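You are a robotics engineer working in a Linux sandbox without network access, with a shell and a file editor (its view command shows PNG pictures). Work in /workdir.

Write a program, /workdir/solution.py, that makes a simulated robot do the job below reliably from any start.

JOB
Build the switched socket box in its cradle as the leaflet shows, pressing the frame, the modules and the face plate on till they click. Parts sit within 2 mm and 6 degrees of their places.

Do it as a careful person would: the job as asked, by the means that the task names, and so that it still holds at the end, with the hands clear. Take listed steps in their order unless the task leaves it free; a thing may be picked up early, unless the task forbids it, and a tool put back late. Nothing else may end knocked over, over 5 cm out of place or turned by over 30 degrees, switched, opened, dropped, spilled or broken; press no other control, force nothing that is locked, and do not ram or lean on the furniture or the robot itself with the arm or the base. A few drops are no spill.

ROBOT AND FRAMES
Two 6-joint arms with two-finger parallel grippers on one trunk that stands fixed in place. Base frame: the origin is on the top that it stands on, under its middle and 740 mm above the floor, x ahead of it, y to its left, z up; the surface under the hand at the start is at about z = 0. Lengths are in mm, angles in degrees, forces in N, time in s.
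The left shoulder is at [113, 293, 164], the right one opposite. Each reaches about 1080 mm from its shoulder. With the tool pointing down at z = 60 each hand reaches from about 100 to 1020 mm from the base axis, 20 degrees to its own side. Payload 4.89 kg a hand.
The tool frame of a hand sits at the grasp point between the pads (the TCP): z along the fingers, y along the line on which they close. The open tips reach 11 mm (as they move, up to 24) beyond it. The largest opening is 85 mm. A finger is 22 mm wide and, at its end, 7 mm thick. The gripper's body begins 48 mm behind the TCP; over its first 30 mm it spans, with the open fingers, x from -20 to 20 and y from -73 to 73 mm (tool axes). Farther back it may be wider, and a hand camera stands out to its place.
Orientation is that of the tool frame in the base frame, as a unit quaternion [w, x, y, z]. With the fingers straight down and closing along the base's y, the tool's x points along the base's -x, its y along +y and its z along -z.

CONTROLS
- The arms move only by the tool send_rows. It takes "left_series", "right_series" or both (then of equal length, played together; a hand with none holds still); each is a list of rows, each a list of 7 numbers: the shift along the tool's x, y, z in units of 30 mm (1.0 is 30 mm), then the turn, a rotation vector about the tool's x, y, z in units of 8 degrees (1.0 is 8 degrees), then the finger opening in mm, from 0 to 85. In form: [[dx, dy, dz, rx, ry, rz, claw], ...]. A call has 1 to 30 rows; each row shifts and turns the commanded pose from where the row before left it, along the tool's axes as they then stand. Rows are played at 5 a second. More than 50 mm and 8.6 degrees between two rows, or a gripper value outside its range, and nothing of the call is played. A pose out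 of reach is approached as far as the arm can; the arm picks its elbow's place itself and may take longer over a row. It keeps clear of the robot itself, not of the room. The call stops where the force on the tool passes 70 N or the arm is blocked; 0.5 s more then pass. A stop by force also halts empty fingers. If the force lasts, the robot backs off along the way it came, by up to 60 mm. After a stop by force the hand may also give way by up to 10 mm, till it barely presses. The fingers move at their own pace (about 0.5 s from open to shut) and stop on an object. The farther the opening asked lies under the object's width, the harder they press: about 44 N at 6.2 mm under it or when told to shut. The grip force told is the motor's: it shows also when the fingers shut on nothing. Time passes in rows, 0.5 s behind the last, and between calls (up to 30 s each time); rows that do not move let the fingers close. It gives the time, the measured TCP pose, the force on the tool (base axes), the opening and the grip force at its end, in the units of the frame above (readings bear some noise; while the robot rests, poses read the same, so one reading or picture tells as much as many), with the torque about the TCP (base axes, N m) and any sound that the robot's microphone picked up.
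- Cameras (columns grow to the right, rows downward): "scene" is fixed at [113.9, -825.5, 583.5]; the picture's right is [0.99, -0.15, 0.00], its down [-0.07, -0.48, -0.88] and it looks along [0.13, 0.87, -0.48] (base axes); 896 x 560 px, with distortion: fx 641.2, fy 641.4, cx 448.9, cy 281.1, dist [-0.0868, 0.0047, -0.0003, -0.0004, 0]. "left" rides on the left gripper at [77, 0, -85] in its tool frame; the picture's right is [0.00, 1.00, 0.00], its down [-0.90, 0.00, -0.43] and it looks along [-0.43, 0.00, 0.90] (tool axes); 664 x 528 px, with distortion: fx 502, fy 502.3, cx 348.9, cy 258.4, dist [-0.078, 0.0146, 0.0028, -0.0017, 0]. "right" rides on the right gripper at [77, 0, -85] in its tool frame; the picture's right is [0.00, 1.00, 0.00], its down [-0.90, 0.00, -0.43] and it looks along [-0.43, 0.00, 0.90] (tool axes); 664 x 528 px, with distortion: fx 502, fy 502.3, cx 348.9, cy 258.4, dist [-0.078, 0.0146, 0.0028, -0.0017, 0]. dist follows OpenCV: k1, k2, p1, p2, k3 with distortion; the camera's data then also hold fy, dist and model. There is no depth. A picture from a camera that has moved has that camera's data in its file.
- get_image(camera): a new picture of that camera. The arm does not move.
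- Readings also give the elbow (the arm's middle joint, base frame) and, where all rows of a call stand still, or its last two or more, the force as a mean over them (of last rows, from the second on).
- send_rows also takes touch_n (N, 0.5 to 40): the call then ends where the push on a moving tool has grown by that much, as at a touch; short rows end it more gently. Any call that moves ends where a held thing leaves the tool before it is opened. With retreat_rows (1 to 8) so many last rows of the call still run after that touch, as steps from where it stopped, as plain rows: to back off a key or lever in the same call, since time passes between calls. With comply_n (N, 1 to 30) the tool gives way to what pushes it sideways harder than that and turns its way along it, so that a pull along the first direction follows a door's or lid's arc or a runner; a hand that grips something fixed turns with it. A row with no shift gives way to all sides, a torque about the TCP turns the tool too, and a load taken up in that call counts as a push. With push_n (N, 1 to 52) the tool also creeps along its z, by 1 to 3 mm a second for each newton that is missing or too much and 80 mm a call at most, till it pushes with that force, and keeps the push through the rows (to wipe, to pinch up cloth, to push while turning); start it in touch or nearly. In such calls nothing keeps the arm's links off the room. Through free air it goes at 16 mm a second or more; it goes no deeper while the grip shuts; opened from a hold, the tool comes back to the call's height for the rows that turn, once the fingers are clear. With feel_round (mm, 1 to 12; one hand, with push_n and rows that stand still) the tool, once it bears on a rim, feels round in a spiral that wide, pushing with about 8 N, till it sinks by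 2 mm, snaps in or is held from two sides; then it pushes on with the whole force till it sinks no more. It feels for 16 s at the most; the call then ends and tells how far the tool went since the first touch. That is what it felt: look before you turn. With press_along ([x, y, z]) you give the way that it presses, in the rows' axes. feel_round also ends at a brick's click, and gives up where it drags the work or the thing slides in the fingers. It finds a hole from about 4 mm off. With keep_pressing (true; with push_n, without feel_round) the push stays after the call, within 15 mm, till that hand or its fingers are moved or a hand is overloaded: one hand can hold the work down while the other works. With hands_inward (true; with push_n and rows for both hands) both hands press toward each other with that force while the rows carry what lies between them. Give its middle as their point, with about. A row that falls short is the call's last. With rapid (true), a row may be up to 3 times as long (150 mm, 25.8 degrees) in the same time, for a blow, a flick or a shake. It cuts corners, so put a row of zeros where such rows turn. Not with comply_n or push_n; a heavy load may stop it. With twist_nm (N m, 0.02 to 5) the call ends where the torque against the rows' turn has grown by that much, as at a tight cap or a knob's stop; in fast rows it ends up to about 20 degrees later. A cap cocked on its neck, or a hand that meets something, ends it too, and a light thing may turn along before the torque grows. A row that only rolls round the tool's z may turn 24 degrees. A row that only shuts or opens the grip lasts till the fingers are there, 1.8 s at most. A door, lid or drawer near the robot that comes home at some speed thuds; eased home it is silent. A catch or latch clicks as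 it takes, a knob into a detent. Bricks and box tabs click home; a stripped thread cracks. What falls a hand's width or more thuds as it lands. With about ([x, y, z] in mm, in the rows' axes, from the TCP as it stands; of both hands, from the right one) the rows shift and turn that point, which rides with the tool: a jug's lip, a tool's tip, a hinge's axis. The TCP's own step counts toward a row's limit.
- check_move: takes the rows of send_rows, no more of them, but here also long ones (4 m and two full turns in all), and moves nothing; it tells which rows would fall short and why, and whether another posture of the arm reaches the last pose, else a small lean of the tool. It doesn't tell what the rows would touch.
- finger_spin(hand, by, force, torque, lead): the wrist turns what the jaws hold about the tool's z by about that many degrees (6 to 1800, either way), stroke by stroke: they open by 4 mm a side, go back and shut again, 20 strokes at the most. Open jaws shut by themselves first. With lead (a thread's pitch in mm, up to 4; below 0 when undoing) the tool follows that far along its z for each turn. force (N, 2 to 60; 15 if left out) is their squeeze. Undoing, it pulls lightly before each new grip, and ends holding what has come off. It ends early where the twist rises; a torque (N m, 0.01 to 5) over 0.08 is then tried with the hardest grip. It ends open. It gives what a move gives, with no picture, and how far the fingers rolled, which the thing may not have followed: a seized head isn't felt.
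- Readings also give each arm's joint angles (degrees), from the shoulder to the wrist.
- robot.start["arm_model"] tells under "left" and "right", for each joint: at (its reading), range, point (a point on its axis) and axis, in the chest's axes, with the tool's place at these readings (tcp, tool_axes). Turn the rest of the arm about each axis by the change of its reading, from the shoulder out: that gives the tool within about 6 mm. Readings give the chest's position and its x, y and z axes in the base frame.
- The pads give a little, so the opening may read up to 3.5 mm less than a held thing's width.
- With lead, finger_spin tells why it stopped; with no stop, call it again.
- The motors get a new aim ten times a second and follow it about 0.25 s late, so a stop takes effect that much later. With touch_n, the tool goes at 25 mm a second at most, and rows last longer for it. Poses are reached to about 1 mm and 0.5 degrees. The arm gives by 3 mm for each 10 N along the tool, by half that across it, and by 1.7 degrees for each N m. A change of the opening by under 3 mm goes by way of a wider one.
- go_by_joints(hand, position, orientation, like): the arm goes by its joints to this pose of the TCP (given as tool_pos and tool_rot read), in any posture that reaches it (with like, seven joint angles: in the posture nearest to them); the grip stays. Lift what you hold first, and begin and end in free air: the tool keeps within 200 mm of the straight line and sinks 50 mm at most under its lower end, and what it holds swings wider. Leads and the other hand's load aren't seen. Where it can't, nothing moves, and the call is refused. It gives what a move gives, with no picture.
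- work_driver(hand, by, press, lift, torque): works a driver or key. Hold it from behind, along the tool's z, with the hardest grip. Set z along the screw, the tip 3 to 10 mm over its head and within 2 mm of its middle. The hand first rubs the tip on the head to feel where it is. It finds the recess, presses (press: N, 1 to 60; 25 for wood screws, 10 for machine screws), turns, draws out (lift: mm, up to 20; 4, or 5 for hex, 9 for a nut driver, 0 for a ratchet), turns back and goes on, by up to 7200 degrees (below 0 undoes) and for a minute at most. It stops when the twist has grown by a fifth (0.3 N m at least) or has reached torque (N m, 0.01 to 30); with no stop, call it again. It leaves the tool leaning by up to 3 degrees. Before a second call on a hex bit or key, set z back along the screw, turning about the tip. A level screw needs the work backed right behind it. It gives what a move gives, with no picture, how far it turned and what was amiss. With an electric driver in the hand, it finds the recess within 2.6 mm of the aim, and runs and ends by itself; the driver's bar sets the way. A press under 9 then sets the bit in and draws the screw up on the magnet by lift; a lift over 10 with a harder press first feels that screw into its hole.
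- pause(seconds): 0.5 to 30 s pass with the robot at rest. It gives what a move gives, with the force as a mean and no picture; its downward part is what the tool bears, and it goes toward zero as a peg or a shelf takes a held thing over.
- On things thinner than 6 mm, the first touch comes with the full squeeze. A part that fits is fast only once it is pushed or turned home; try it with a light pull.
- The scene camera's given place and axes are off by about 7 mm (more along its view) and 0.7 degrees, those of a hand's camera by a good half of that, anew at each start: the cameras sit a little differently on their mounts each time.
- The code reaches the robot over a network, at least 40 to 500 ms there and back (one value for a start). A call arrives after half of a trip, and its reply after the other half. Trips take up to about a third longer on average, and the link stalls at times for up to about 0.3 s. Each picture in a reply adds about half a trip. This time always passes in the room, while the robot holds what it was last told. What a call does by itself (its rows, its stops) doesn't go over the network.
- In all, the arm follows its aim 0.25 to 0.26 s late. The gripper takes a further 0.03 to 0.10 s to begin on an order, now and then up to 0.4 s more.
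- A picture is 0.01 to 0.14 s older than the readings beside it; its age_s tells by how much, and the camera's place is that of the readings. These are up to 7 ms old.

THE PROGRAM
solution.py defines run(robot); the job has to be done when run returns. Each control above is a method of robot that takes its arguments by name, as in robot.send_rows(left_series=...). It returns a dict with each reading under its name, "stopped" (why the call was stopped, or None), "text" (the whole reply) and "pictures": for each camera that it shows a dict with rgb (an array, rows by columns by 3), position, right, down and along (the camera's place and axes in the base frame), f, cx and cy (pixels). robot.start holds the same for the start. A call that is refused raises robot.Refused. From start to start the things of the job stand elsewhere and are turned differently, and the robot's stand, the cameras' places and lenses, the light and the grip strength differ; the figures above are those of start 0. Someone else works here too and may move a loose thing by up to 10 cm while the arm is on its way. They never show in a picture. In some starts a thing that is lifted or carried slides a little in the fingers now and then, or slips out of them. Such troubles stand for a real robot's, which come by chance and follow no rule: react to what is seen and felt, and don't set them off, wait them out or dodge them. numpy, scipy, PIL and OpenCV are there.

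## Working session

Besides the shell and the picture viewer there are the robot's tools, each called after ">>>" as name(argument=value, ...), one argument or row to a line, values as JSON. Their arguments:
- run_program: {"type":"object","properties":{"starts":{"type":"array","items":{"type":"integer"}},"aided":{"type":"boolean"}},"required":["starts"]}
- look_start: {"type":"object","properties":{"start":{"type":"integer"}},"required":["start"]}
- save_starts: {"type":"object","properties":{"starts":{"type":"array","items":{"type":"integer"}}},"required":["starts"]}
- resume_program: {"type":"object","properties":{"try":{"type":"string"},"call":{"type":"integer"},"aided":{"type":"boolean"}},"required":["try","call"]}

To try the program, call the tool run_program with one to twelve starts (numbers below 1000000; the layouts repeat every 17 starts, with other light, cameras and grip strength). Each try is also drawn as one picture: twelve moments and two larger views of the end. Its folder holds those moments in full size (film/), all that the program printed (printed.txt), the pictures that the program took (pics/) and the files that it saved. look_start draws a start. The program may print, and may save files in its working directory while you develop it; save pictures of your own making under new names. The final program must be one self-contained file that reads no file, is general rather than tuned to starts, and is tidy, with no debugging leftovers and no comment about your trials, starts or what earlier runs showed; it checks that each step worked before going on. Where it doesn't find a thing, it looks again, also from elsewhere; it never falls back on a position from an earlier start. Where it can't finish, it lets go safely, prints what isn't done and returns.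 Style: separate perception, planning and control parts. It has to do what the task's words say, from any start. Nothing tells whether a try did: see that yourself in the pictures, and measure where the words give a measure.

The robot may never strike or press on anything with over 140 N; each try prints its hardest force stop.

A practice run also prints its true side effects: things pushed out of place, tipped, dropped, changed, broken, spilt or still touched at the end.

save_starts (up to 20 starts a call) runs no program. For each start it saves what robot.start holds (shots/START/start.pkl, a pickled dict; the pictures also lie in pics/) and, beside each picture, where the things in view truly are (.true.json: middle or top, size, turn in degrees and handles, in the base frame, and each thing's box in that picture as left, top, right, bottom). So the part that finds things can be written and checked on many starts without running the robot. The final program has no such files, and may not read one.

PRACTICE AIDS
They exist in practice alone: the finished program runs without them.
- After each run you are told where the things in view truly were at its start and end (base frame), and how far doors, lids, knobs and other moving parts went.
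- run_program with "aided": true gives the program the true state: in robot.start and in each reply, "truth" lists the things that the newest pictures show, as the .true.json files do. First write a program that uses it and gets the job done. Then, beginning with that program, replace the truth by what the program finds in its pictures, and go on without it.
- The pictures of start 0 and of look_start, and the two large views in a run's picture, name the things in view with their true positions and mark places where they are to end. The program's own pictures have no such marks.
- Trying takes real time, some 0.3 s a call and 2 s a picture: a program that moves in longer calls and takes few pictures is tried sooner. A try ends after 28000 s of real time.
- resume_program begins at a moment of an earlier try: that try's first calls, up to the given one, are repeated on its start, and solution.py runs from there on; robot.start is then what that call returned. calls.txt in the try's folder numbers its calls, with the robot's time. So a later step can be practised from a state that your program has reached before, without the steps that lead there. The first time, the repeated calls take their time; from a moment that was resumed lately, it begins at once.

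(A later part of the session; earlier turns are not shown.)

```bash
cd /workdir/dev; cat src/50_job.py debug.py
```

```text
# ======================================================================================
# The job
# ======================================================================================

CLOSE = 190.0
OVERVIEW = [((x, y, 0.0), 430.0) for x, ys in ((370.0, (0.0, 280.0)), (140.0, (280.0, 0.0, -280.0)), (370.0, (-280.0,))) for y in ys]
COMBING = [((x, side * y, 0.0), 310.0) for x, side in ((440.0, 1.0), (250.0, -1.0), (60.0, 1.0)) for y in np.arange(-450.0, 451.0, 180.0)]
CALIBRATION_VIEWS = [(0.0, 25.0), (0.0, 0.0), (75.0, 25.0), (75.0, 45.0), (-75.0, 25.0), (-75.0, 45.0)]
SETBACKS_PER_STEP = 10


class Job:
    """Works through the leaflet's steps. After a setback it takes the work up again where it stands."""

    def __init__(self, robot):
        self.hands = Hands(robot)
        self.bench = self.hands.bench
        self.started = False
        self.begun = set()

    def next_step(self):
        return next((step for step in range(len(LEAFLET_STEPS)) if step not in self.bench.done), None)

    def proceed(self):
        if not self.started:
            self.hands.draw_in()
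            self.started = True
        self.hands.come_free()
        if self.bench.shell is None:
            self.get_bearings()
        self.calibrate_once()
        while (step := self.next_step()) is not None:
            if step in self.begun:
                self.secure(step)
            elif LEAFLET_STEPS[step][0] is not FRAME or self.inner_parts_in_place(step):
                self.fetch(step)
                self.begun.add(step)
                if self.hands.insert(step):
                    self.bench.done.add(step)

    def seek(self, find, spots):
        """Looks at one spot after the other till a view shows what is sought."""
        for target, distance in spots:
            view = self.hands.look_at(target, distance, (10.0, 25.0), (0.0,)) or self.hands.look_at(target, distance, (10.0, 25.0, 40.0))
            if view is not None and (found := find(view)) is not None:
                return found
        return None

    def get_bearings(self):
        """Finds the leaflet, the shell and the loose parts."""
        bench = self.bench
        bench.leaflet = self.seek(find_leaflet, [((440.0, y, 0.0), 480.0) for y in (0.0, 180.0, -180.0)])
        shell = self.seek(find_shell, [((280.0, 0.0, 0.0), 380.0)] + OVERVIEW)
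        if shell is None:
            raise Setback("the back shell is not to be seen")
        views = self.calibrate([shell, shell @ turn("z", 180.0)])
        bench.board = board_under(views, bench.shell)
        self.seek(bench.take_in, OVERVIEW)

    def calibrate(self, candidates):
        """Finds the shell's exact pose and the working camera's place on its mount from views all round it."""
        arm, bench = self.hands.arm, self.bench
        target = apply(candidates[0], SHELL.shape.middle)
        views = [self.hands.look_at(target, 205.0, (lean,), (yaw, yaw - 15.0, yaw + 15.0)) for yaw, lean in CALIBRATION_VIEWS]
        views = [view for view in views if view is not None]
        surveyed = survey_box(views, bench.box, candidates, bench.surroundings(), arm.mount)
        if surveyed is None:
            raise Setback("the back shell could not be measured")
        (arm.mount, bench.shell), arm.calibrated = surveyed, True
        return views

    def calibrate_once(self):
        if not self.hands.arm.calibrated:
            self.calibrate([self.bench.shell])

    def change_over(self):
        self.hands.change_over()
        self.calibrate_once()

    def inspect(self, part):
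        """Takes a close look at a part, with the other hand if need be."""
        distance = CLOSE + 0.5 * part.kind.shape.half[0]
        views = self.hands.look_around(part.middle, distance)
        if not views:
            self.change_over()
            views = self.hands.look_around(part.middle, distance) or self.hands.look_around(part.middle, distance + 100.0)
        self.bench.examine(views, part)

    def locate(self, kind):
        """A part of a kind, or a lying module that may be one, as it is seen from close by."""
        bench = self.bench
        for _ in range(10):
            spots = [(hint, 300.0) for hint in reversed(bench.hints)] + OVERVIEW + COMBING
            part = bench.likeliest(kind) or self.seek(lambda view: bench.take_in(view) or bench.likeliest(kind), spots)
            if part is None:
                self.change_over()
                break
            if part.inspected:
                bench.hints.clear()
                return part
            self.inspect(part)
        raise Setback(f"no {kind.name} is to be found")

    def fetch(self, step):
        """Gets a step's part into a hand, after turning it upright or moving it to a free spot if it has to be."""
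        hands, kind = self.hands, LEAFLET_STEPS[step][0]
        for _ in range(5):
            part = self.locate(kind)
            if part.kind is kind and part.tilt < 42.0:
                if self.pick(part, lambda arm: fitting_grasps(hands.space(arm), part, step, self.bench.seat(step), arm.tool)):
                    return
            grasp = self.pick(part, lambda arm: rolling_grasps(hands.space(arm), self.bench, part))
            if grasp is None:
                part.inspected = False
                part.failures += 1
                raise Setback(f"there is no way to take hold of the {part.kind.name}")
            hands.lay_down(grasp.rest)
        raise Setback(f"the {kind.name} does not come to stand upright")

    def pick(self, part, grasps_of):
        """Picks a part up by the first grasp that either hand can get to; gives that grasp, or None."""
        for arm in (self.hands.arm, self.hands.other):
            for grasp in itertools.islice(grasps_of(arm), 6):
                if arm is not self.hands.arm:
                    self.change_over()
                if self.hands.pick(part, grasp):
                    return grasp
        return None

    def box_views(self, step):
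        views = self.hands.look_around(apply(self.bench.seat(step), LEAFLET_STEPS[step][0].shape.middle), CLOSE)
        if not views:
            raise Setback("there is no place from which to look at the box")
        self.bench.track_shell(views[-1])
        return views

    def secure(self, step):
        """Looks whether a step's part lies in its place and presses it home if it is not yet."""
        bench, kind = self.bench, LEAFLET_STEPS[step][0]
        views = self.box_views(step)
        state = bench.state_of(views, step)
        if state == ENTERED or state == SEATED and kind.snaps:
            home = self.hands.press(step)
            views = self.box_views(step)
            state = SEATED if home and kind.snaps else bench.state_of(views, step)
            if state == SEATED and kind.snaps and not home:
                raise Setback(f"the {kind.name} has not clicked")
        if state == SEATED:
            bench.done.add(step)
            return
        self.begun.discard(step)
        for view in views:
            bench.take_in(view)
        raise Setback(f"the {kind.name} is not in its place")

    def inner_parts_in_place(self, step):
        """Checks the parts that the frame is to cover; those that have come out of place count as not done."""
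        views = self.box_views(step)
        self.bench.done -= {earlier for earlier in range(step) if self.bench.state_of(views, earlier) != SEATED}
        return self.next_step() == step


def run(robot):
    job, setbacks = Job(robot), [0] * len(LEAFLET_STEPS)
    while (step := job.next_step()) is not None and setbacks[step] < SETBACKS_PER_STEP:
        try:
            job.proceed()
        except (Setback, robot.Refused) as setback:
            print(f"Setback: {setback}.")
            setbacks[job.next_step() or 0] += 1
    try:
        job.hands.withdraw()
    except (Setback, robot.Refused) as setback:
        print(f"The hand is not clear: {setback}.")
    missing = [kind.name for step, (kind, _) in enumerate(LEAFLET_STEPS) if step not in job.bench.done]
    print("Not fitted: " + ", ".join(missing) + "." if missing else "The socket box is built.")


# ---- development logging
import pickle, time, traceback, copy
_S = dict(clock=0.0, calls=0, depth=0, truth=[], views=[], t0=time.time(), fits=[], meas=[])
_NAME = {'green terminal block': TERMINAL, 'black cord entry': ENTRY, 'grey mounting frame': FRAME, 'red switch module': SWITCH, 'outlet module': OUTLET, 'face plate': PLATE}
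def _log(*a):
    np.set_printoptions(precision=1, suppress=True, linewidth=200)
    with open('log.txt', 'a') as f: print('%4d %5.0f' % (_S['calls'], _S['clock']), ' ' * _S['depth'], *a, file=f)
def _fmt(x):
    if isinstance(x, Sighting): return '<%s %s t%.0f c%.2f e%.2f s%.1f%s>' % (x.kind.name, x.middle.round(), x.tilt, x.colours, x.edges, x.share, ' I' * x.inspected)
    if isinstance(x, Kind): return x.name
    if isinstance(x, Grasp): return 'G(w%.0f g%.0f %s%s)' % (x.width, x.gape, x.pose[:3, 3].round(), '' if x.rest is None else ' rest%s' % x.rest[2, :3].round())
    if isinstance(x, View): return 'V%d' % x.number
    if isinstance(x, np.ndarray) and x.shape == (4, 4): return 'P%s z%s h%.1f' % (x[:3, 3].round(1), x[:3, 2].round(1), heading(x[:3, 0]))
    if isinstance(x, (list, tuple)): return '[' + ' '.join(map(_fmt, x[:7])) + ']'
    if isinstance(x, (float, np.floating)): return '%.1f' % x
    return str(x)[:60] if not callable(x) else ''
def _true(kind, middle):
    ts = [t for t in _S['truth'] if t['name'] in _NAME]
    if not ts: return ''
    t = min(ts, key=lambda t: np.linalg.norm(middle - t['centre']))
    return 'TRUE %s err%s yaw%.0f tilt%.0f' % ('' if _NAME[t['name']] is kind else t['name'] + '!!', (middle - t['centre']).round(1), t['yaw'], t['tilt'])
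class _Robot:
    def __init__(self, robot): self.r, self.start, self.Refused = robot, robot.start, robot.Refused
    def __getattr__(self, name):
        def call(**k):
            _S['calls'] += 1
            o = getattr(self.r, name)(**k)
            _S['clock'] = o.get('clock', _S['clock'])
            if name == 'get_image' and 'truth' in o: _S['truth'] = o['truth']
            heard = [l for l in o['text'].splitlines() if l.startswith('heard')]
            if name == 'send_rows' and (o['stopped'] or heard):
                side = 'left' if 'left_series' in k else 'right'
                _log('   !', str(o['stopped'])[:90], heard, o[side + '_tool_pos'], o[side + '_contact_force'], o[side + '_opening'])
            if name == 'check_move' and 'fall short' in o['text']: _log('   check:', o['text'][:200].replace('\n', ' '))
            return o
        return call
def _wrap(cls, name, after=None, quiet=False):
    f = getattr(cls, name)
    def g(self, *a, **k):
        if not quiet: _log(name, *map(_fmt, a))
        _S['depth'] += 1; _S['fits'].clear(); _S['meas'].clear()
        try: r = f(self, *a, **k)
        finally: _S['depth'] -= 1
        if after: after(self, r, *a)
        return r
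    setattr(cls, name, g)
_look = Arm.look
def _look2(self):
    v = _look(self); v.number = _S['calls']; b = _S['job'].bench; h = _S['job'].hands.hold
    with open('views.pkl', 'ab') as f:
        pickle.dump(dict(n=v.number, side=self.side, tool=self.tool, mount=self.mount, opening=self.opening, truth=_S['truth'], focal=v.focal, centre=v.centre, dist=v.distortion,
                         shell=b.shell, board=b.board, leaflet=b.leaflet, done=set(b.done), loose=[(p.kind.name, p.pose, p.colours, p.edges, p.share, p.distance, p.inspected) for p in b.loose],
                         hold=h and (h.kind.name, h.pose, h.width, h.seen)), f)
    return v
Arm.look = _look2
_fit, _meas = fit_edges, measure
def fit_edges(*a):
    r = _fit(*a); _S['fits'].append(r[1]); return r
def measure(*a):
    r = _meas(*a); _S['meas'].append(r); return r
def _hold_after(b, r, view, hold):
    placed = view.tool @ hold.pose; was = _S.get('hold'); _S['hold'] = hold.pose
    _log('  hold', _fmt(view), 'q%.2f/%.2f' % (_S['fits'][0], max(_S['fits'][1:])), 'in tool', apply(hold.pose, hold.kind.shape.middle), 'pitch%.1f' % np.degrees(np.arcsin(hold.pose[0, 2])),
         'h%.1f' % heading(placed[:3, 0]), _true(hold.kind, apply(placed, hold.kind.shape.middle)))
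_wrap(Bench, 'track_hold', _hold_after, True)
_wrap(Bench, 'track_shell', lambda b, r, view, *a: _log('  shell', _fmt(view), 'q%.2f' % _S['fits'][0], _fmt(b.shell)), True)
_wrap(Bench, 'track_part', lambda b, r, view, part: _log('  part', _fmt(view), r, _fmt(_S['meas'][-1]), 'h%.1f' % heading(part.pose[:3, 0]), _true(part.kind, part.middle)), True)
_wrap(Bench, 'state_of', lambda b, r, views, step: _log('  state', step, _fmt(views), ['SEATED', 'ENTERED', 'ASTRAY'][r], *[_fmt(s) for s in _S['meas'][:1] + [max(_S['meas'], key=lambda s: s.merit)]], untwist(inverse(b.seat(step)) @ _S['meas'][0].pose)), True)
_wrap(Bench, 'examine', lambda b, r, views, part: _log('  examined', _fmt(views), *[_fmt(p) + 'h%.1f ' % heading(p.pose[:3, 0]) + _true(p.kind, p.middle) for p in b.loose if np.linalg.norm(p.middle - part.middle) < 40]), True)
_wrap(Job, 'get_bearings', lambda j, r: (_log('  leaflet', _fmt(j.bench.leaflet), 'board', _fmt(j.bench.board)), [_log('   ', _fmt(p)) for p in j.bench.loose]))
_wrap(Job, 'calibrate', lambda j, r, c: _log('  cal', _fmt(r), _fmt(j.bench.shell), _fmt(j.hands.arm.mount), np.round(np.array(_S['fits'][-12:]) * 100)))
for _n in ('fetch', 'inspect', 'change_over', 'secure', 'inner_parts_in_place'): _wrap(Job, _n)
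_wrap(Job, 'seek', lambda j, r, *a: _log('  sought', _fmt(r)), True)
_wrap(Hands, 'pick', lambda h, r, *a: _log('  picked', r, h.arm.side, h.arm.opening))
_wrap(Hands, 'insert', lambda h, r, *a: _log('  inserted', r))
_wrap(Hands, 'press', lambda h, r, *a: _log('  pressed', r))
_wrap(Hands, 'line_up', lambda h, r, step, height, nudge: _log('  lined', nudge, untwist(inverse(h.bench.seat(step)) @ h.arm.tool @ h.hold.pose)), True)
_wrap(Hands, 'let_go')
_wrap(Hands, 'lay_down')
_wrap(Hands, 'withdraw')
_wrap(Hands, 'travel', lambda h, r, goal, *a: r or _log('  no way', _fmt(goal)), True)
_settle, _go = Arm.settle, Arm.go
def _settle2(self, goal, *a, **k):
    _S['trail'] = [untwist(inverse(goal) @ self.tool)]
    r = _settle(self, goal, *a, **k)
    with open('settle.txt', 'a') as f: print(_S['calls'], a, ' | '.join(' '.join('%.2f' % x for x in v) for v in _S.pop('trail')), file=f)
    return r
def _go2(self, goal, **k):
    r = _go(self, goal, **k); _S.get('trail', []).append(untwist(inverse(goal) @ self.tool)); return r
Arm.settle, Arm.go = _settle2, _go2
_init, _proceed, _run = Job.__init__, Job.proceed, run
def _init2(self, robot): _init(self, robot); _S['job'] = self
def _proceed2(self):
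    try: _proceed(self)
    except Exception as e:
        _log('SETBACK', repr(e)[:200]); raise
Job.__init__, Job.proceed = _init2, _proceed2
def run(robot):
    try: _run(_Robot(robot))
    except Exception:
        _log(traceback.format_exc()); print(traceback.format_exc()[-700:])
    _log('END cpu %.0f real %.0f' % (time.process_time(), time.time() - _S['t0']))
```

```bash
cd /workdir/runs; ls; for r in 013_start102 013_start103 013_start104 013_start105 013_start106 013_start107 013_start108 013_start111 013_start112 013_start113 013_start117 013_start118; do echo == $r; grep -c . $r/log.txt; grep SETBACK $r/log.txt | cut -c1-110 | head -12; done
```

```text
002_start0
003_start0
004_start5
005_start5
006_start5
007_start17
007_start27
008_start27
009_start18
009_start21
009_start23
009_start26
009_start28
009_start29
009_start32
009_start33
009_start44
010_start5
011_start2
011_start5
012_start2
013_start102
013_start103
013_start104
013_start105
013_start106
013_start107
013_start108
013_start111
013_start112
013_start113
013_start117
013_start118
014_start113
== 013_start102
242
 182   258  SETBACK Setback('the hand was stopped on its way')
 188   264  SETBACK Setback('the frame is not in its place')
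 322   464  SETBACK Setback('the outlet is no longer in the fingers')
== 013_start103
728
  58   105  SETBACK Setback('the fingers met something at the terminal block')
 329   592  SETBACK Setback('the hand was stopped on its way')
 335   600  SETBACK Setback('the switch is not in its place')
 406   732  SETBACK Setback('the hand was stopped on its way')
 774  1241  SETBACK Setback('no switch is to be found')
1002  1554  SETBACK Setback('no switch is to be found')
1203  1865  SETBACK Setback('no switch is to be found')
1313  2009  SETBACK Setback('no switch is to be found')
1416  2163  SETBACK Setback('no switch is to be found')
1509  2300  SETBACK Setback('no switch is to be found')
1608  2444  SETBACK Setback('no switch is to be found')
1701  2584  SETBACK Setback('no switch is to be found')
== 013_start104
239
 288   424  SETBACK Setback('the hand was stopped on its way')
== 013_start105
232
 100   160  SETBACK Setback('the hand was stopped on its way')
 106   166  SETBACK Setback('the cord entry is not in its place')
 289   413  SETBACK Setback('there is no way to take hold of the cord entry')
 307   456  SETBACK Setback('there is no way to take hold of the cord entry')
 325   493  SETBACK Setback('there is no way to take hold of the cord entry')
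 331   511  SETBACK Setback('there is no way to take hold of the cord entry')
 373   598  SETBACK Setback('there is no way to take hold of the cord entry')
 379   612  SETBACK Setback('there is no way to take hold of the cord entry')
 385   626  SETBACK Setback('there is no way to take hold of the cord entry')
 403   670  SETBACK Setback('there is no way to take hold of the cord entry')
 418   707  SETBACK Setback('there is no way to take hold of the cord entry')
 451   769  SETBACK Setback('there is no way to take hold of the cord entry')
== 013_start106
316
 301   467  SETBACK Setback('something is in the way of the outlet')
 315   484  SETBACK Setback('the outlet is not in its place')
 341   521  SETBACK Setback('something is in the way of the outlet')
 355   538  SETBACK Setback('the outlet is not in its place')
 382   576  SETBACK Setback('something is in the way of the outlet')
 395   592  SETBACK Setback('the outlet is not in its place')
 443   669  SETBACK Setback('something is in the way of the outlet')
 456   685  SETBACK Setback('the outlet is not in its place')
 483   724  SETBACK Setback('something is in the way of the outlet')
 496   740  SETBACK Setback('the outlet is not in its place')
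== 013_start107
189
== 013_start108
209
 170   225  SETBACK Setback('the cord entry does not go into its place')
 185   241  SETBACK Setback('the cord entry is not in its place')
 289   387  SETBACK Setback('there is no way to take hold of the switch')
 295   398  SETBACK Setback('there is no way to take hold of the switch')
 302   410  SETBACK Setback('there is no way to take hold of the switch')
 308   421  SETBACK Setback('there is no way to take hold of the switch')
 314   430  SETBACK Setback('there is no way to take hold of the switch')
 320   440  SETBACK Setback('there is no way to take hold of the switch')
 326   451  SETBACK Setback('there is no way to take hold of the switch')
 332   462  SETBACK Setback('there is no way to take hold of the switch')
 338   473  SETBACK Setback('there is no way to take hold of the switch')
 344   484  SETBACK Setback('there is no way to take hold of the switch')
== 013_start111
258
 247   393  SETBACK Setback('the hand was stopped on its way')
 253   398  SETBACK Setback('the switch is not in its place')
== 013_start112
339
 110   185  SETBACK Setback('the hand was stopped on its way')
 194   330  SETBACK Setback('the hand was stopped on its way')
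 200   335  SETBACK Setback('the cord entry is not in its place')
 237   391  SETBACK Setback('the hand was stopped on its way')
 242   396  SETBACK Setback('the fingers met something at the cord entry')
 259   426  SETBACK Setback('the hand was stopped on its way')
 272   441  SETBACK Setback('the cord entry is not in its place')
 422   656  SETBACK Setback('the hand was stopped on its way')
 428   662  SETBACK Setback('the switch is not in its place')
 462   722  SETBACK Setback('the outlet no longer lies where it was seen')
== 013_start113
313
 182   264  SETBACK Setback('the cord entry does not go into its place')
 196   280  SETBACK Setback('the cord entry is not in its place')
 390   581  SETBACK Setback('the outlet no longer lies where it was seen')
 400   602  SETBACK Setback('the outlet no longer lies where it was seen')
 412   625  SETBACK Setback('the outlet no longer lies where it was seen')
 421   644  SETBACK Setback('the outlet no longer lies where it was seen')
 430   663  SETBACK Setback('the outlet no longer lies where it was seen')
 451   706  SETBACK Setback('the outlet no longer lies where it was seen')
 472   748  SETBACK Setback('the outlet no longer lies where it was seen')
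 482   769  SETBACK Setback('the outlet no longer lies where it was seen')
 491   788  SETBACK Setback('the outlet no longer lies where it was seen')
 540   874  SETBACK Setback('the outlet no longer lies where it was seen')
== 013_start117
201
== 013_start118
223
```

```bash
cd /workdir/dev; W=200 ./L 013_start117 0 150 | head -120
```

```text
 4 10 get_bearings
 7 12 sought P[469. 140. 0.] h1.5
 10 16 sought P[237.2 30.2 11.9] h-89.9
 10 16 calibrate [P[237.2 30.2 11.9] h-89.9 P[237.2 30.2 11.9] h90.1]
 28 36 cal [V13 V16 V19 V22 V25 V28] P[234.9 25.1 9. ] h-89.8 P[ 78.7 -5.6 -82.6] z[-0.4 0. 0.9] h89.9 [72. 87. 68. 73. 72. 69. 59. 72. 51. 58. 57. 57.]
 46 70 sought None
 46 70 leaflet P[469. 140. 0.] h1.5 board P[234.9 25.1 9. ] h-89.8
 46 70 <face plate [373. -63. 17.] t0 c0.93 e0.84 s1.0>
 46 70 <outlet [403. 43. 14.] t0 c0.79 e0.60 s1.0>
 46 70 <entry [375. 165. 18.] t0 c0.53 e0.89 s1.0>
 46 70 <entry [212. 73. 22.] t90 c0.39 e0.36 s1.0>
 46 70 <frame [304. 215. 23.] t0 c0.87 e0.72 s1.0>
 46 70 <switch [311. 54. 24.] t0 c0.82 e0.89 s1.0>
 46 70 <term [246. 225. 16.] t0 c0.63 e0.83 s1.0>
 46 70 <entry [ 99. 132. 9.] t0 c0.76 e0.50 s1.0>
 46 70 <outlet [298. 168. 32.] t0 c0.24 e0.43 s0.7>
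 46 70 <switch [ 73. -126. 15.] t0 c0.82 e0.73 s1.0>
 46 70 <outlet [ 228. -366. 14.] t0 c0.87 e0.91 s1.0>
 46 70 <outlet [ 481. -423. 13.] t0 c0.54 e0.52 s0.5>
 46 70 fetch 0
 46 70 inspect <term [246. 225. 16.] t0 c0.63 e0.83 s1.0>
 52 80 examined [V49 V52] <term [247. 226. 17.] t0 c0.74 e0.78 s1.0 I>h91.0 T[-0.2 -0.2 0.2] yaw-179 tilt0
 52 80 pick <term [247. 226. 17.] t0 c0.74 e0.78 s1.0 I> G(w14 g28 [ 0. -0. 27.] rest[0. 0. 1.])
 55 89 part V55 True <term [247. 226. 17.] t0 c0.78 e0.77 s1.0> h91.0 T[-0.1 -0.2 0.4] yaw-179 tilt0
 61 97 hold V61 q0.64/0.75 in tool [-0.4 -0.2 20.2] pitch0.5 h91.0 T[-0. -0.5 0.9] yaw-179 tilt0
 61 97 picked True right 14.0
 61 97 lay_down P[ 0. 0. -0.2] h0.0
 64 101 hold V64 q0.51/0.71 in tool [-1.3 -0.1 21.7] pitch1.4 h80.7 T[ 0.7 -0.6 -0.5] yaw170 tilt1
 66 105 ! row 5 (right) [] [224.0, 134.4, 37.9] [0.0, -1.1, 0.4] 14.0
 66 105 let_go 16.0
 68 108 inspect <term [225. 135. 16.] t0 c0.50 e0.50 s1.0>
 74 114 examined [V71 V74] <term [223. 135. 17.] t0 c0.74 e0.85 s1.0 I>h79.6 T[ 0.5 -0.5 0.1] yaw169 tilt0
 74 114 pick <term [223. 135. 17.] t0 c0.74 e0.85 s1.0 I> G(w34 g48 [ 0. -0. 30.])
 77 125 part V77 True <term [223. 135. 17.] t1 c0.75 e0.83 s1.0> h79.6 T[ 0.2 -0.1 0.3] yaw169 tilt0
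 82 132 hold V82 q0.72/0.71 in tool [-0.1 -0.2 22.8] pitch0.2 h-100.3 T[-0.7 -0.5 0.5] yaw169 tilt0
 82 132 picked True right 33.9
 82 132 insert 0
 86 139 hold V86 q0.56/0.68 in tool [-0.1 -0.2 22.8] pitch0.2 h0.1 T[ 0.1 -0.2 0.4] yaw-90 tilt1
 88 141 hold V88 q0.64/0.67 in tool [-0.2 -0.2 22.8] pitch0.2 h0.6 T[ 0.1 -0.2 0.4] yaw-90 tilt1
 88 141 shell V88 q0.76 P[235.2 24.7 9.3] h-89.8
 92 147 lined (0.0, 0.0) [-0.4 0.3 6.8 -0.1 -0.1 -0.1]
 93 149 ! row 5 (right) [] [236.5, 24.9, 43.3] [0.2, -0.1, -0.1] 33.9
 93 149 let_go 8.0
 95 152 inserted False
 95 152 secure 0
 101 157 shell V101 q0.73 P[234.5 25.2 9. ] h-89.9
 101 157 state 0 [V98 V101] SEATED <term [236. 25. 20.] t1 c0.41 e0.77 s1.0> <term [236. 25. 20.] t1 c0.41 e0.77 s1.0> [ 0. -0.6 0.6 -0.2 -0.6 -0.5]
 101 157 fetch 1
 101 157 inspect <entry [377. 165. 17.] t0 c0.66 e0.92 s1.0>
 107 165 examined [V104 V107] <entry [376. 164. 18.] t0 c0.77 e0.86 s1.0 I>h152.5 T[-0.1 0. -0.4] yaw-28 tilt0
 107 165 pick <entry [376. 164. 18.] t0 c0.77 e0.86 s1.0 I> G(w9 g23 [ 0. -0. 33.])
 110 174 part V110 True <entry [376. 164. 18.] t0 c0.86 e0.83 s1.0> h152.4 T[ 0.3 -0.2 -0.4] yaw-28 tilt0
 115 181 hold V115 q0.73/0.73 in tool [ 0.4 -0.2 23.8] pitch0.1 h152.1 T[-0.3 0. 0.4] yaw-28 tilt0
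 115 181 picked True right 8.6
 115 181 insert 1
 118 186 hold V118 q0.53/0.55 in tool [ 0.4 -0.2 23.8] pitch0.1 h-89.7 T[ 0.4 0.4 -0.1] yaw90 tilt0
 121 190 hold V121 q0.52/0.51 in tool [ 0.4 -0.3 23.8] pitch0.1 h-90.3 T[0. 0.4 0.4] yaw90 tilt0
 121 190 shell V121 q0.70 P[234.8 25.2 9.2] h-89.9
 125 195 lined (0.0, 0.0) [-0.2 0.1 22.2 0. 0.2 -0.1]
 126 199 ! row 13 (right) [] [205.8, 54.3, 53.8] [-0.3, 0.2, 1.2] 8.6
 126 199 let_go 8.0
 128 202 inserted False
 128 202 secure 1
 134 208 shell V134 q0.76 P[234.6 25.2 9. ] z[ 0. -0. 1.] h-89.9
 134 208 state 1 [V131 V134] SEATED <entry [206. 54. 29.] t1 c0.59 e0.66 s0.9> <entry [206. 54. 29.] t1 c0.59 e0.66 s0.9> [-0.4 0.4 -0.5 1.3 -0.1 0.2]
 134 208 fetch 2
 134 208 inspect <entry [ 98. 131. 9.] t0 c0.75 e0.90 s0.7>
 140 215 examined [V137 V140] <entry [ 99. 132. 9.] t0 c0.85 e0.79 s1.0 I>h86.2 T[-0.3 -0.2 0. ] yaw87 tilt0
 140 215 pick <entry [ 99. 132. 9.] t0 c0.85 e0.79 s1.0 I> G(w9 g23 [ 0. -0. 33.])
 143 224 part V143 True <entry [ 99. 132. 9.] t0 c0.85 e0.67 s1.0> h86.5 T[-0.1 0.5 0.1] yaw87 tilt0
```

```bash
cd /workdir/dev; W=200 ./L 013_start105 88 112; W=200 ./L 013_start105 270 310
```

```text
 89 137 examined [V86 V89] <entry [359. -37. 18.] t0 c0.82 e0.84 s1.0 I>h97.7 T[-0.2 0.1 0. ] yaw-82 tilt0
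 89 137 pick <entry [359. -37. 18.] t0 c0.82 e0.84 s1.0 I> G(w9 g23 [ 0. -0. 33.])
 92 147 part V92 True <entry [359. -37. 18.] t0 c0.81 e0.81 s1.0> h97.7 T[0. 0.3 0.1] yaw-82 tilt0
 98 155 hold V98 q0.76/0.79 in tool [ 0.4 -0.1 24.5] pitch0.3 h97.9 T[-0.5 -0.2 0.4] yaw-82 tilt0
 98 155 picked True right 8.6
 98 155 insert 1
 100 160 ! row 19 (right) the held thing left the tool; the commanded pose is now th [] [289.8, -42.5, 91.0] [0.3, 1.5, 0.3] 0.2
 100 160 SETBACK Setback('the hand was stopped on its way')
 100 160 secure 1
 106 166 shell V106 q0.70 P[284.9 -74.6 8.9] h-89.9
 106 166 state 1 [V103 V106] ASTRAY <entry [259. -46. 30.] t0 c-0.36 e0.12 s1.0> <entry [263. -46. 47.] t8 c0.02 e0.26 s1.0> [-0.3 2.6 0.7 0.2 0.2 1.2]
 106 166 SETBACK Setback('the entry is not in its place')
 106 166 fetch 1
 106 166 inspect <entry [306. -36. 16.] t90 c0.57 e0.14 s0.9>
 112 177 examined [V109 V112]
 112 177 inspect <entry [190. 94. 9.] t0 c0.63 e0.91 s1.0>
 274 388 examined [V271 V274]
 274 388 inspect <entry [ 42. -126. 9.] t0 c0.66 e0.09 s1.0>
 280 395 examined [V277 V280]
 283 403 sought <entry [300. -38. 16.] t90 c0.31 e0.54 s1.0>
 283 403 inspect <entry [300. -38. 16.] t90 c0.31 e0.54 s1.0>
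 289 413 examined [V286 V289] <entry [298. -41. 23.] t90 c0.53 e0.59 s1.0 I>h87.5 T[0.7 0. 0.2] yaw34 tilt90
 289 413 SETBACK Setback('there is no way to take hold of the entry')
 289 413 fetch 2
 289 413 inspect <entry [298. -41. 23.] t90 c0.53 e0.59 s1.0>
 295 428 examined [V292 V295]
 301 445 sought <entry [299. -39. 16.] t90 c0.32 e0.50 s1.0>
 301 445 inspect <entry [299. -39. 16.] t90 c0.32 e0.50 s1.0>
 307 456 examined [V304 V307] <entry [305. -24. 22.] t90 c0.25 e0.57 s0.9>h149.4 T[ 8.1 16.9 -0.6] yaw34 tilt90 <entry [297. -41. 23.] t90 c0.48 e0.62 s1.0 I>h86.5 TRUE err[ 0.4 -0.2 -0.1] yaw34 tilt9
 307 456 SETBACK Setback('there is no way to take hold of the entry')
 307 456 fetch 2
 307 456 inspect <entry [305. -24. 22.] t90 c0.25 e0.57 s0.9>
```

```bash
cd /workdir/dev; python3 rv.py 013_start105 103 106 286 289
```

```text
(no output)
```

View /tmp/a.png

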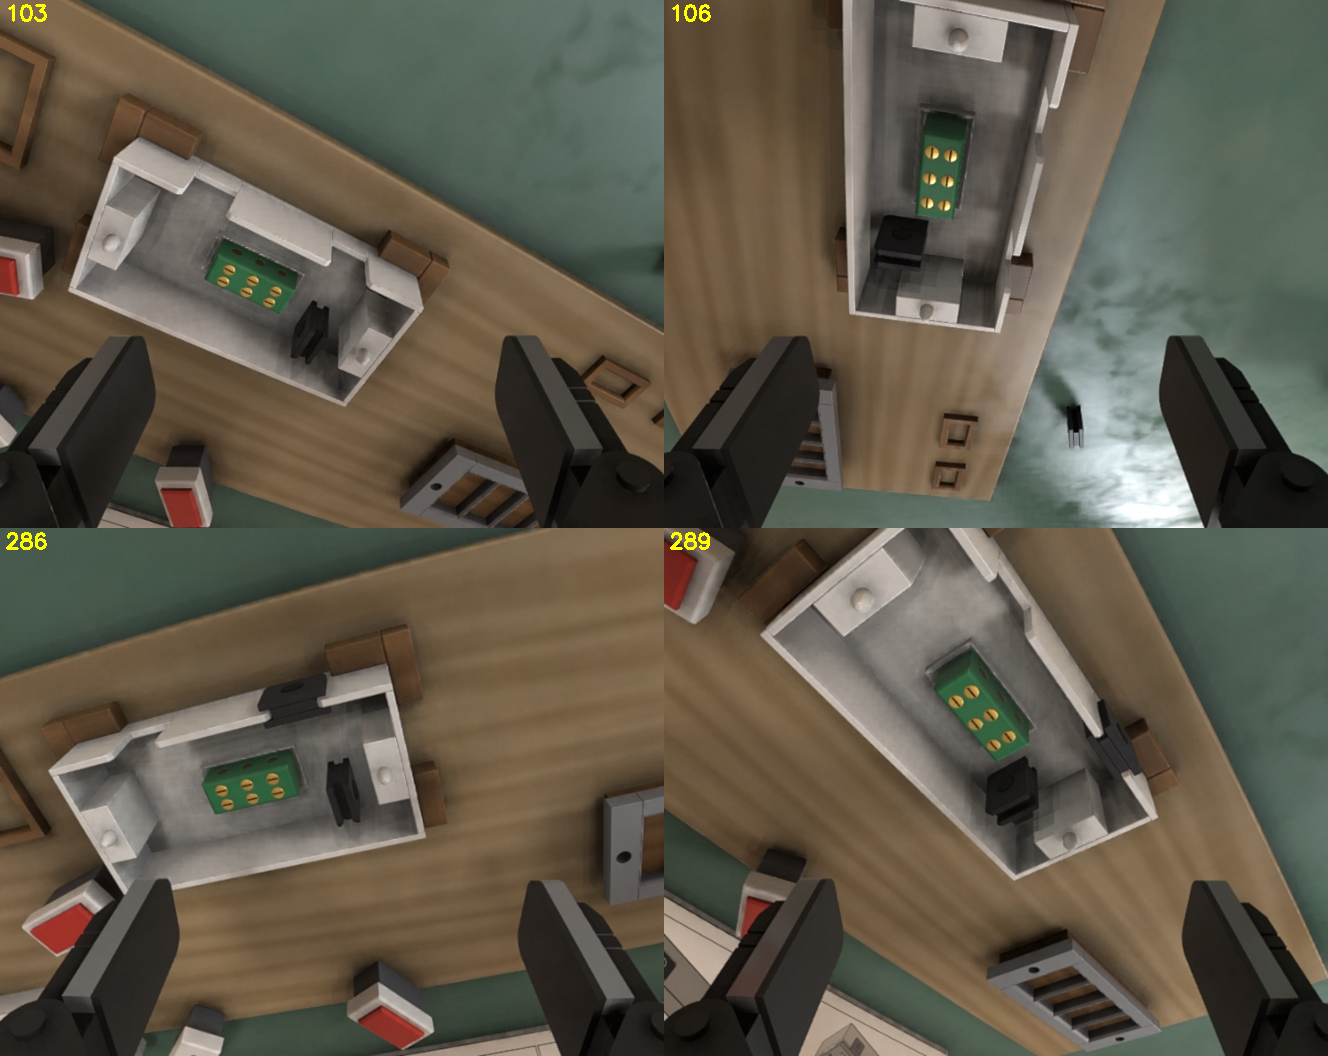

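```bash
cd /workdir/dev; W=220 ./L 013_start108 255 315; python3 rv.py 013_start108 $(grep examined ../runs/013_start108/log.txt | tail -10 | head -2 | grep -o 'V[0-9]*' | tr -d V)
```

```text
 260 346 shell V260 q0.66 P[ 285.7 -125.3 9.2] h-89.7
 260 346 state 0 [V257 V260] SEATED <term [ 287. -126. 20.] t1 c0.37 e0.82 s1.0> <term [ 287. -126. 20.] t1 c0.37 e0.83 s1.0> [-0.5 -0.3 0.9 -0.2 0.7 -0.1]
 260 346 state 1 [V257 V260] SEATED <entry [257. -97. 30.] t1 c0.59 e0.72 s0.9> <entry [257. -97. 30.] t1 c0.59 e0.72 s0.9> [-0.3 -0.1 0.1 0.6 0.7 -0.4]
 260 346 state 2 [V257 V260] SEATED <entry [ 257. -153. 30.] t1 c0.54 e0.75 s0.9> <entry [ 257. -153. 30.] t1 c0.53 e0.75 s0.9> [-0. 0.3 -0. 1.2 -0.5 -0.2]
 260 346 fetch 3
 260 346 inspect <frame [355. 65. 23.] t0 c0.79 e0.78 s1.0>
 266 354 examined [V263 V266] <frame [355. 65. 22.] t0 c0.87 e0.85 s1.0 I>h90.1 T[ 0.2 0.3 -0.7] yaw-90 tilt0
 266 354 pick <frame [355. 65. 22.] t0 c0.87 e0.85 s1.0 I> G(w53 g67 [ 0. -0. 22.])
 269 363 part V269 True <frame [355. 65. 23.] t0 c0.89 e0.80 s1.0> h90.2 T[-0. -0. -0.4] yaw-90 tilt0
 274 369 hold V274 q0.72/0.72 in tool [-0. -0.1 19.4] pitch0.1 h-89.6 T[-0. -0.3 0.3] yaw-90 tilt0
 274 369 picked True right 53.2
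 274 369 insert 3
 277 373 hold V277 q0.53/0.55 in tool [-0. -0.1 19.4] pitch0.1 h-89.6 T[-0.5 -0.5 -0.2] yaw-90 tilt0
 280 376 hold V280 q0.49/0.49 in tool [ 0. -0.1 19.4] pitch0.1 h-90.0 T[ 0.3 -0.2 -0.2] yaw-90 tilt0
 280 376 shell V280 q0.39 P[ 285.7 -125.3 9.2] h-89.7
 280 376 lined (0.0, 0.0) [-0.1 -0.4 9.2 -0.1 0.1 -0.3]
 281 378 ! row 7 (right) ['heard: snap'] [284.9, -124.9, 62.4] [0.3, 0.0, -0.8] 53.2
 282 380 ! row 7 (right) [] [285.2, -124.8, 62.2] [0.0, 0.8, 0.7] 53.2
 282 380 let_go 8.0
 283 382 inserted True
 283 382 fetch 4
 283 382 inspect <outlet [ 464. -232. 10.] t83 c0.43 e0.89 s1.0>
 289 387 examined [V286 V289] <switch [ 467. -234. 10.] t83 c0.55 e0.57 s0.5 I>h-21.2 T[ 0.6 -0.1 0.4] yaw159 tilt84
 289 387 SETBACK Setback('there is no way to take hold of the switch')
 289 387 fetch 4
 289 387 inspect <switch [ 467. -234. 10.] t83 c0.55 e0.57 s0.5>
 295 398 examined [V292 V295] <switch [ 467. -234. 10.] t83 c0.47 e0.50 s0.8 I>h-20.6 T[ 0.7 -0.3 -0.2] yaw159 tilt84
 295 398 SETBACK Setback('there is no way to take hold of the switch')
 296 405 fetch 4
 296 405 inspect <switch [ 467. -234. 10.] t83 c0.47 e0.50 s0.8>
 302 410 examined [V299 V302] <switch [ 467. -234. 10.] t83 c0.53 e0.58 s0.8 I>h-19.9 T[ 0.8 -0.1 0.4] yaw159 tilt84
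 302 410 SETBACK Setback('there is no way to take hold of the switch')
 302 410 fetch 4
 302 410 inspect <switch [ 467. -234. 10.] t83 c0.53 e0.58 s0.8>
 308 421 examined [V305 V308] <switch [ 467. -234. 10.] t83 c0.49 e0.58 s0.9 I>h-20.0 T[ 0.5 -0.2 0.2] yaw159 tilt84
 308 421 SETBACK Setback('there is no way to take hold of the switch')
 308 421 fetch 4
 308 421 inspect <switch [ 467. -234. 10.] t83 c0.49 e0.58 s0.9>
 314 430 examined [V311 V314] <switch [ 467. -234. 10.] t83 c0.60 e0.48 s1.0 I>h-21.3 T[ 0.5 -0.5 0.1] yaw159 tilt84
 314 430 SETBACK Setback('there is no way to take hold of the switch')
 314 430 fetch 4
 314 430 inspect <switch [ 467. -234. 10.] t83 c0.60 e0.48 s1.0>
```

View /tmp/a.png

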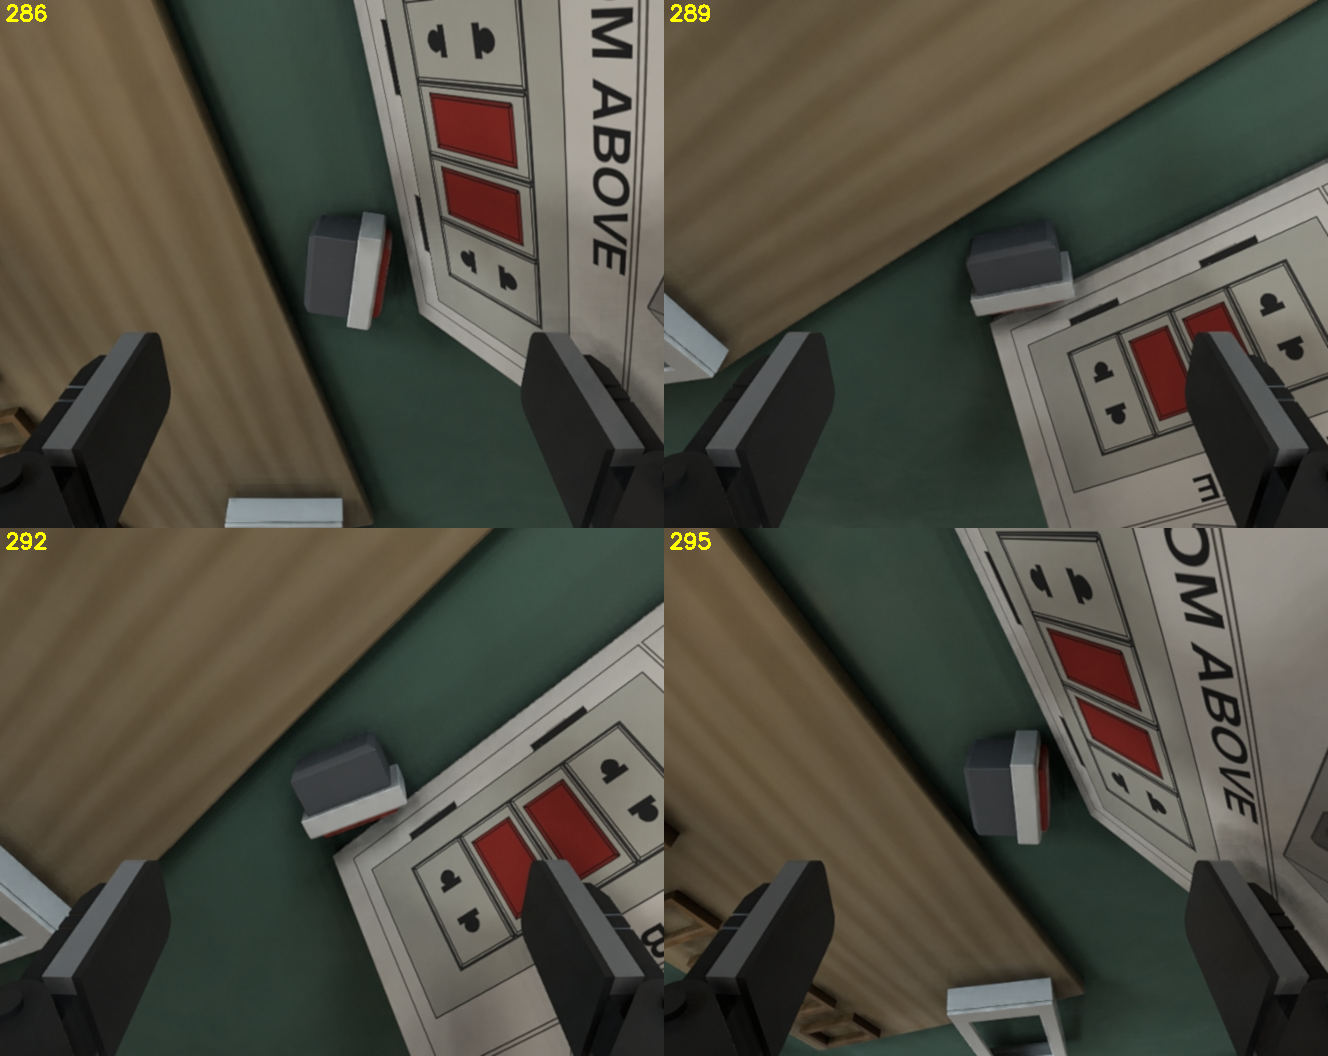

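```bash
cd /workdir/dev; cat lib.py | head -60; cat fake.py
```

```text
import os; os.environ["OPENBLAS_NUM_THREADS"]="1"
import pickle,glob,time,sys,os
_d=os.path.dirname(os.path.abspath(__file__))
for _f in sorted(glob.glob(_d+'/src/*.py')): exec(compile(open(_f).read(),_f,'exec'))
np.set_printoptions(precision=2,suppress=True,linewidth=200)
CAMERA_IN_TOOL = pose(np.array([[0.0, 1.0, 0.0], [-0.903, 0.0, -0.4297], [-0.4297, 0.0, 0.903]]).T, (77.0, 0.0, -85.0))
def mkview(x,mount=CAMERA_IN_TOOL): return View(x['pic'],x['tool'],mount,x['opening'])
def draw(v,shape,P,scene=(),S=3,pad=12,im=None):
    c=Contour(v,shape,P,list(scene)); px=v.project(apply(P,c.points)); c.search(P,1.5)
    al=v.project(apply(P,shape.corners)); lo=np.maximum(al.min(0)-pad,0).astype(int); hi=np.minimum(al.max(0)+pad,v.size).astype(int)
    im=cv2.resize(v.rgb[lo[1]:hi[1],lo[0]:hi[0]].clip(0,255).astype(np.uint8),None,fx=S,fy=S,interpolation=cv2.INTER_CUBIC)
    ms=c.misses(inverse(v.pose)@P)
    for p,w,m in zip(px,c.weights,ms): cv2.circle(im,tuple(int(round(q)) for q in ((p-lo+.5)*S-.5)),1,(255,255,0) if w>.3 and abs(m)<1 else (255,0,255),-1)
    return im
def sheet(ims,W=1700,f='/tmp/a.png'):
    rows=[[]]
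    for im in ims:
        if sum(i.shape[1] for i in rows[-1])+im.shape[1]>W and rows[-1]: rows.append([])
        rows[-1].append(im[:,:W])
    out=np.zeros((sum(max(i.shape[0] for i in r) for r in rows),W,3),np.uint8); y=0
    for r in rows:
        x=0
        for i in r: out[y:y+i.shape[0],x:x+i.shape[1]]=i; x+=i.shape[1]
        y+=max(i.shape[0] for i in r)
    cv2.imwrite(f,out[...,::-1])
def ortho(v,M,z,ext,res,axes=(0,1,2)):
    xs=np.arange(ext[0],ext[1],1/res); ys=np.arange(ext[3],ext[2],-1/res)
    X,Y=np.meshgrid(xs,ys); P=np.zeros(X.shape+(3,)); P[...,axes[0]]=X;P[...,axes[1]]=Y;P[...,axes[2]]=z
    im=v.colours(v.project(apply(M,P))).clip(0,255).astype(np.uint8); big=10 if res>3 else 50
    for x in range(int(np.ceil(ext[0])),int(ext[1])):
        if res<=3 and x%10: continue
        c=int(round((x-ext[0])*res)); L=14 if x%big==0 else 9 if x%5==0 else 4
        cv2.line(im,(c,0),(c,L),(255,255,0))
        if x%big==0 and c<im.shape[1]: cv2.putText(im,str(x),(c-8,28),0,.4,(255,255,0)); im[30::6,c]=(255,0,255)
    for y in range(int(np.ceil(ext[2])),int(ext[3])):
        if res<=3 and y%10: continue
        c=int(round((ext[3]-y)*res)); L=14 if y%big==0 else 9 if y%5==0 else 4
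        cv2.line(im,(0,c),(L,c),(255,255,0))
        if y%big==0 and c<im.shape[0]: cv2.putText(im,str(y),(16,c+4),0,.4,(255,255,0)); im[c,40::6]=(255,0,255)
    return im
def datasets(): return sorted(glob.glob(_d+'/../runs/00[79]*/data.pkl'))+[_d+'/../runs/010_start5/data.pkl']
NAME={'green terminal block':TERMINAL,'black cord entry':ENTRY,'grey mounting frame':FRAME,'red switch module':SWITCH,'outlet module':OUTLET,'face plate':PLATE}
def truepose(t,dz=0):
    k=NAME[t['name']]; return shift(*t['centre'][:2],t['foot_top_z'][0]+dz)@turn('z',t['yaw']+90*(k is TERMINAL))
from rv import *
import json
class Fake:
    """kinematics only"""
    class Refused(Exception): pass
    def __init__(s,start):
        s.start=pickle.load(open('/workdir/shots/%d/start.pkl'%start,'rb')); s.calls=0; s.rows=0
        s.state={k:v for k,v in s.start.items() if k!='pictures'}
        s.kin={k:Kinematics(s.start['arm_model'][k],np.array(s.start['chest position'])) for k in ('left','right')}
        s.tool={}
        for k in s.kin:
            w,x,y,z=s.start[k+'_tool_rot']; s.tool[k]=pose(Rotation.from_quat((x,y,z,w)).as_matrix(),s.start[k+'_tool_pos'])
    def send_rows(s,**kw):
        s.calls+=1
        for k in s.kin:
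            for r in kw.get(k+'_series',[]):
                s.rows+=1
                s.tool[k]=s.tool[k]@twist(np.r_[np.array(r[:3])*30,np.array(r[3:6])*8]); s.state[k+'_opening']=r[6]
            x,y,z,w=Rotation.from_matrix(s.tool[k][:3,:3]).as_quat(); s.state[k+'_tool_rot']=[w,x,y,z]; s.state[k+'_tool_pos']=s.tool[k][:3,3]
            j=s.kin[k].joints(s.tool[k])
            if j is not None: s.state[k+'_joint angles']=np.insert(j,2,0)
        return dict(s.state,stopped=None,text='')
    def check_move(s,**kw): return dict(text='ok')
    def get_image(s,camera): return dict(pictures=s.start['pictures'])
def truth(start):
    T={}
    for f in glob.glob('/workdir/shots/%d/pics/*.true.json'%start):
        d=json.load(open(f))
        for t in (d if isinstance(d,list) else d.get('things',d.get('truth'))):
            L=T.setdefault(t['name'],[])
            if not any(np.linalg.norm(np.subtract(u['centre'],t['centre']))<3 for u in L): L.append(t)
    return T
def setup(start):
    r=Fake(start); j=Job(r); T=truth(start); b=j.bench; j.hands.draw_in()
    c=T['socket back shell'][0]['centre'] if 'socket back shell' in T else np.round((np.array(T['grey mounting frame'][0]['centre'])-(25,190,0)-(230,-125,0))/50)*50+(185,-125,0); b.shell=b.board=shift(c[0],c[1],9)@turn('z',-90)
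    t=T.get('socket leaflet',[dict(centre=np.array(c)+(330,0,0),yaw=-90)])[0]; b.leaflet=shift(*t['centre'][:2],0)@turn('z',t['yaw']+90)@shift(-97)
    b.loose=[Sighting(NAME[n],truepose(t),.9,.9,1,200,True) for n in NAME for t in T.get(n,[])]
    return r,j,T
```

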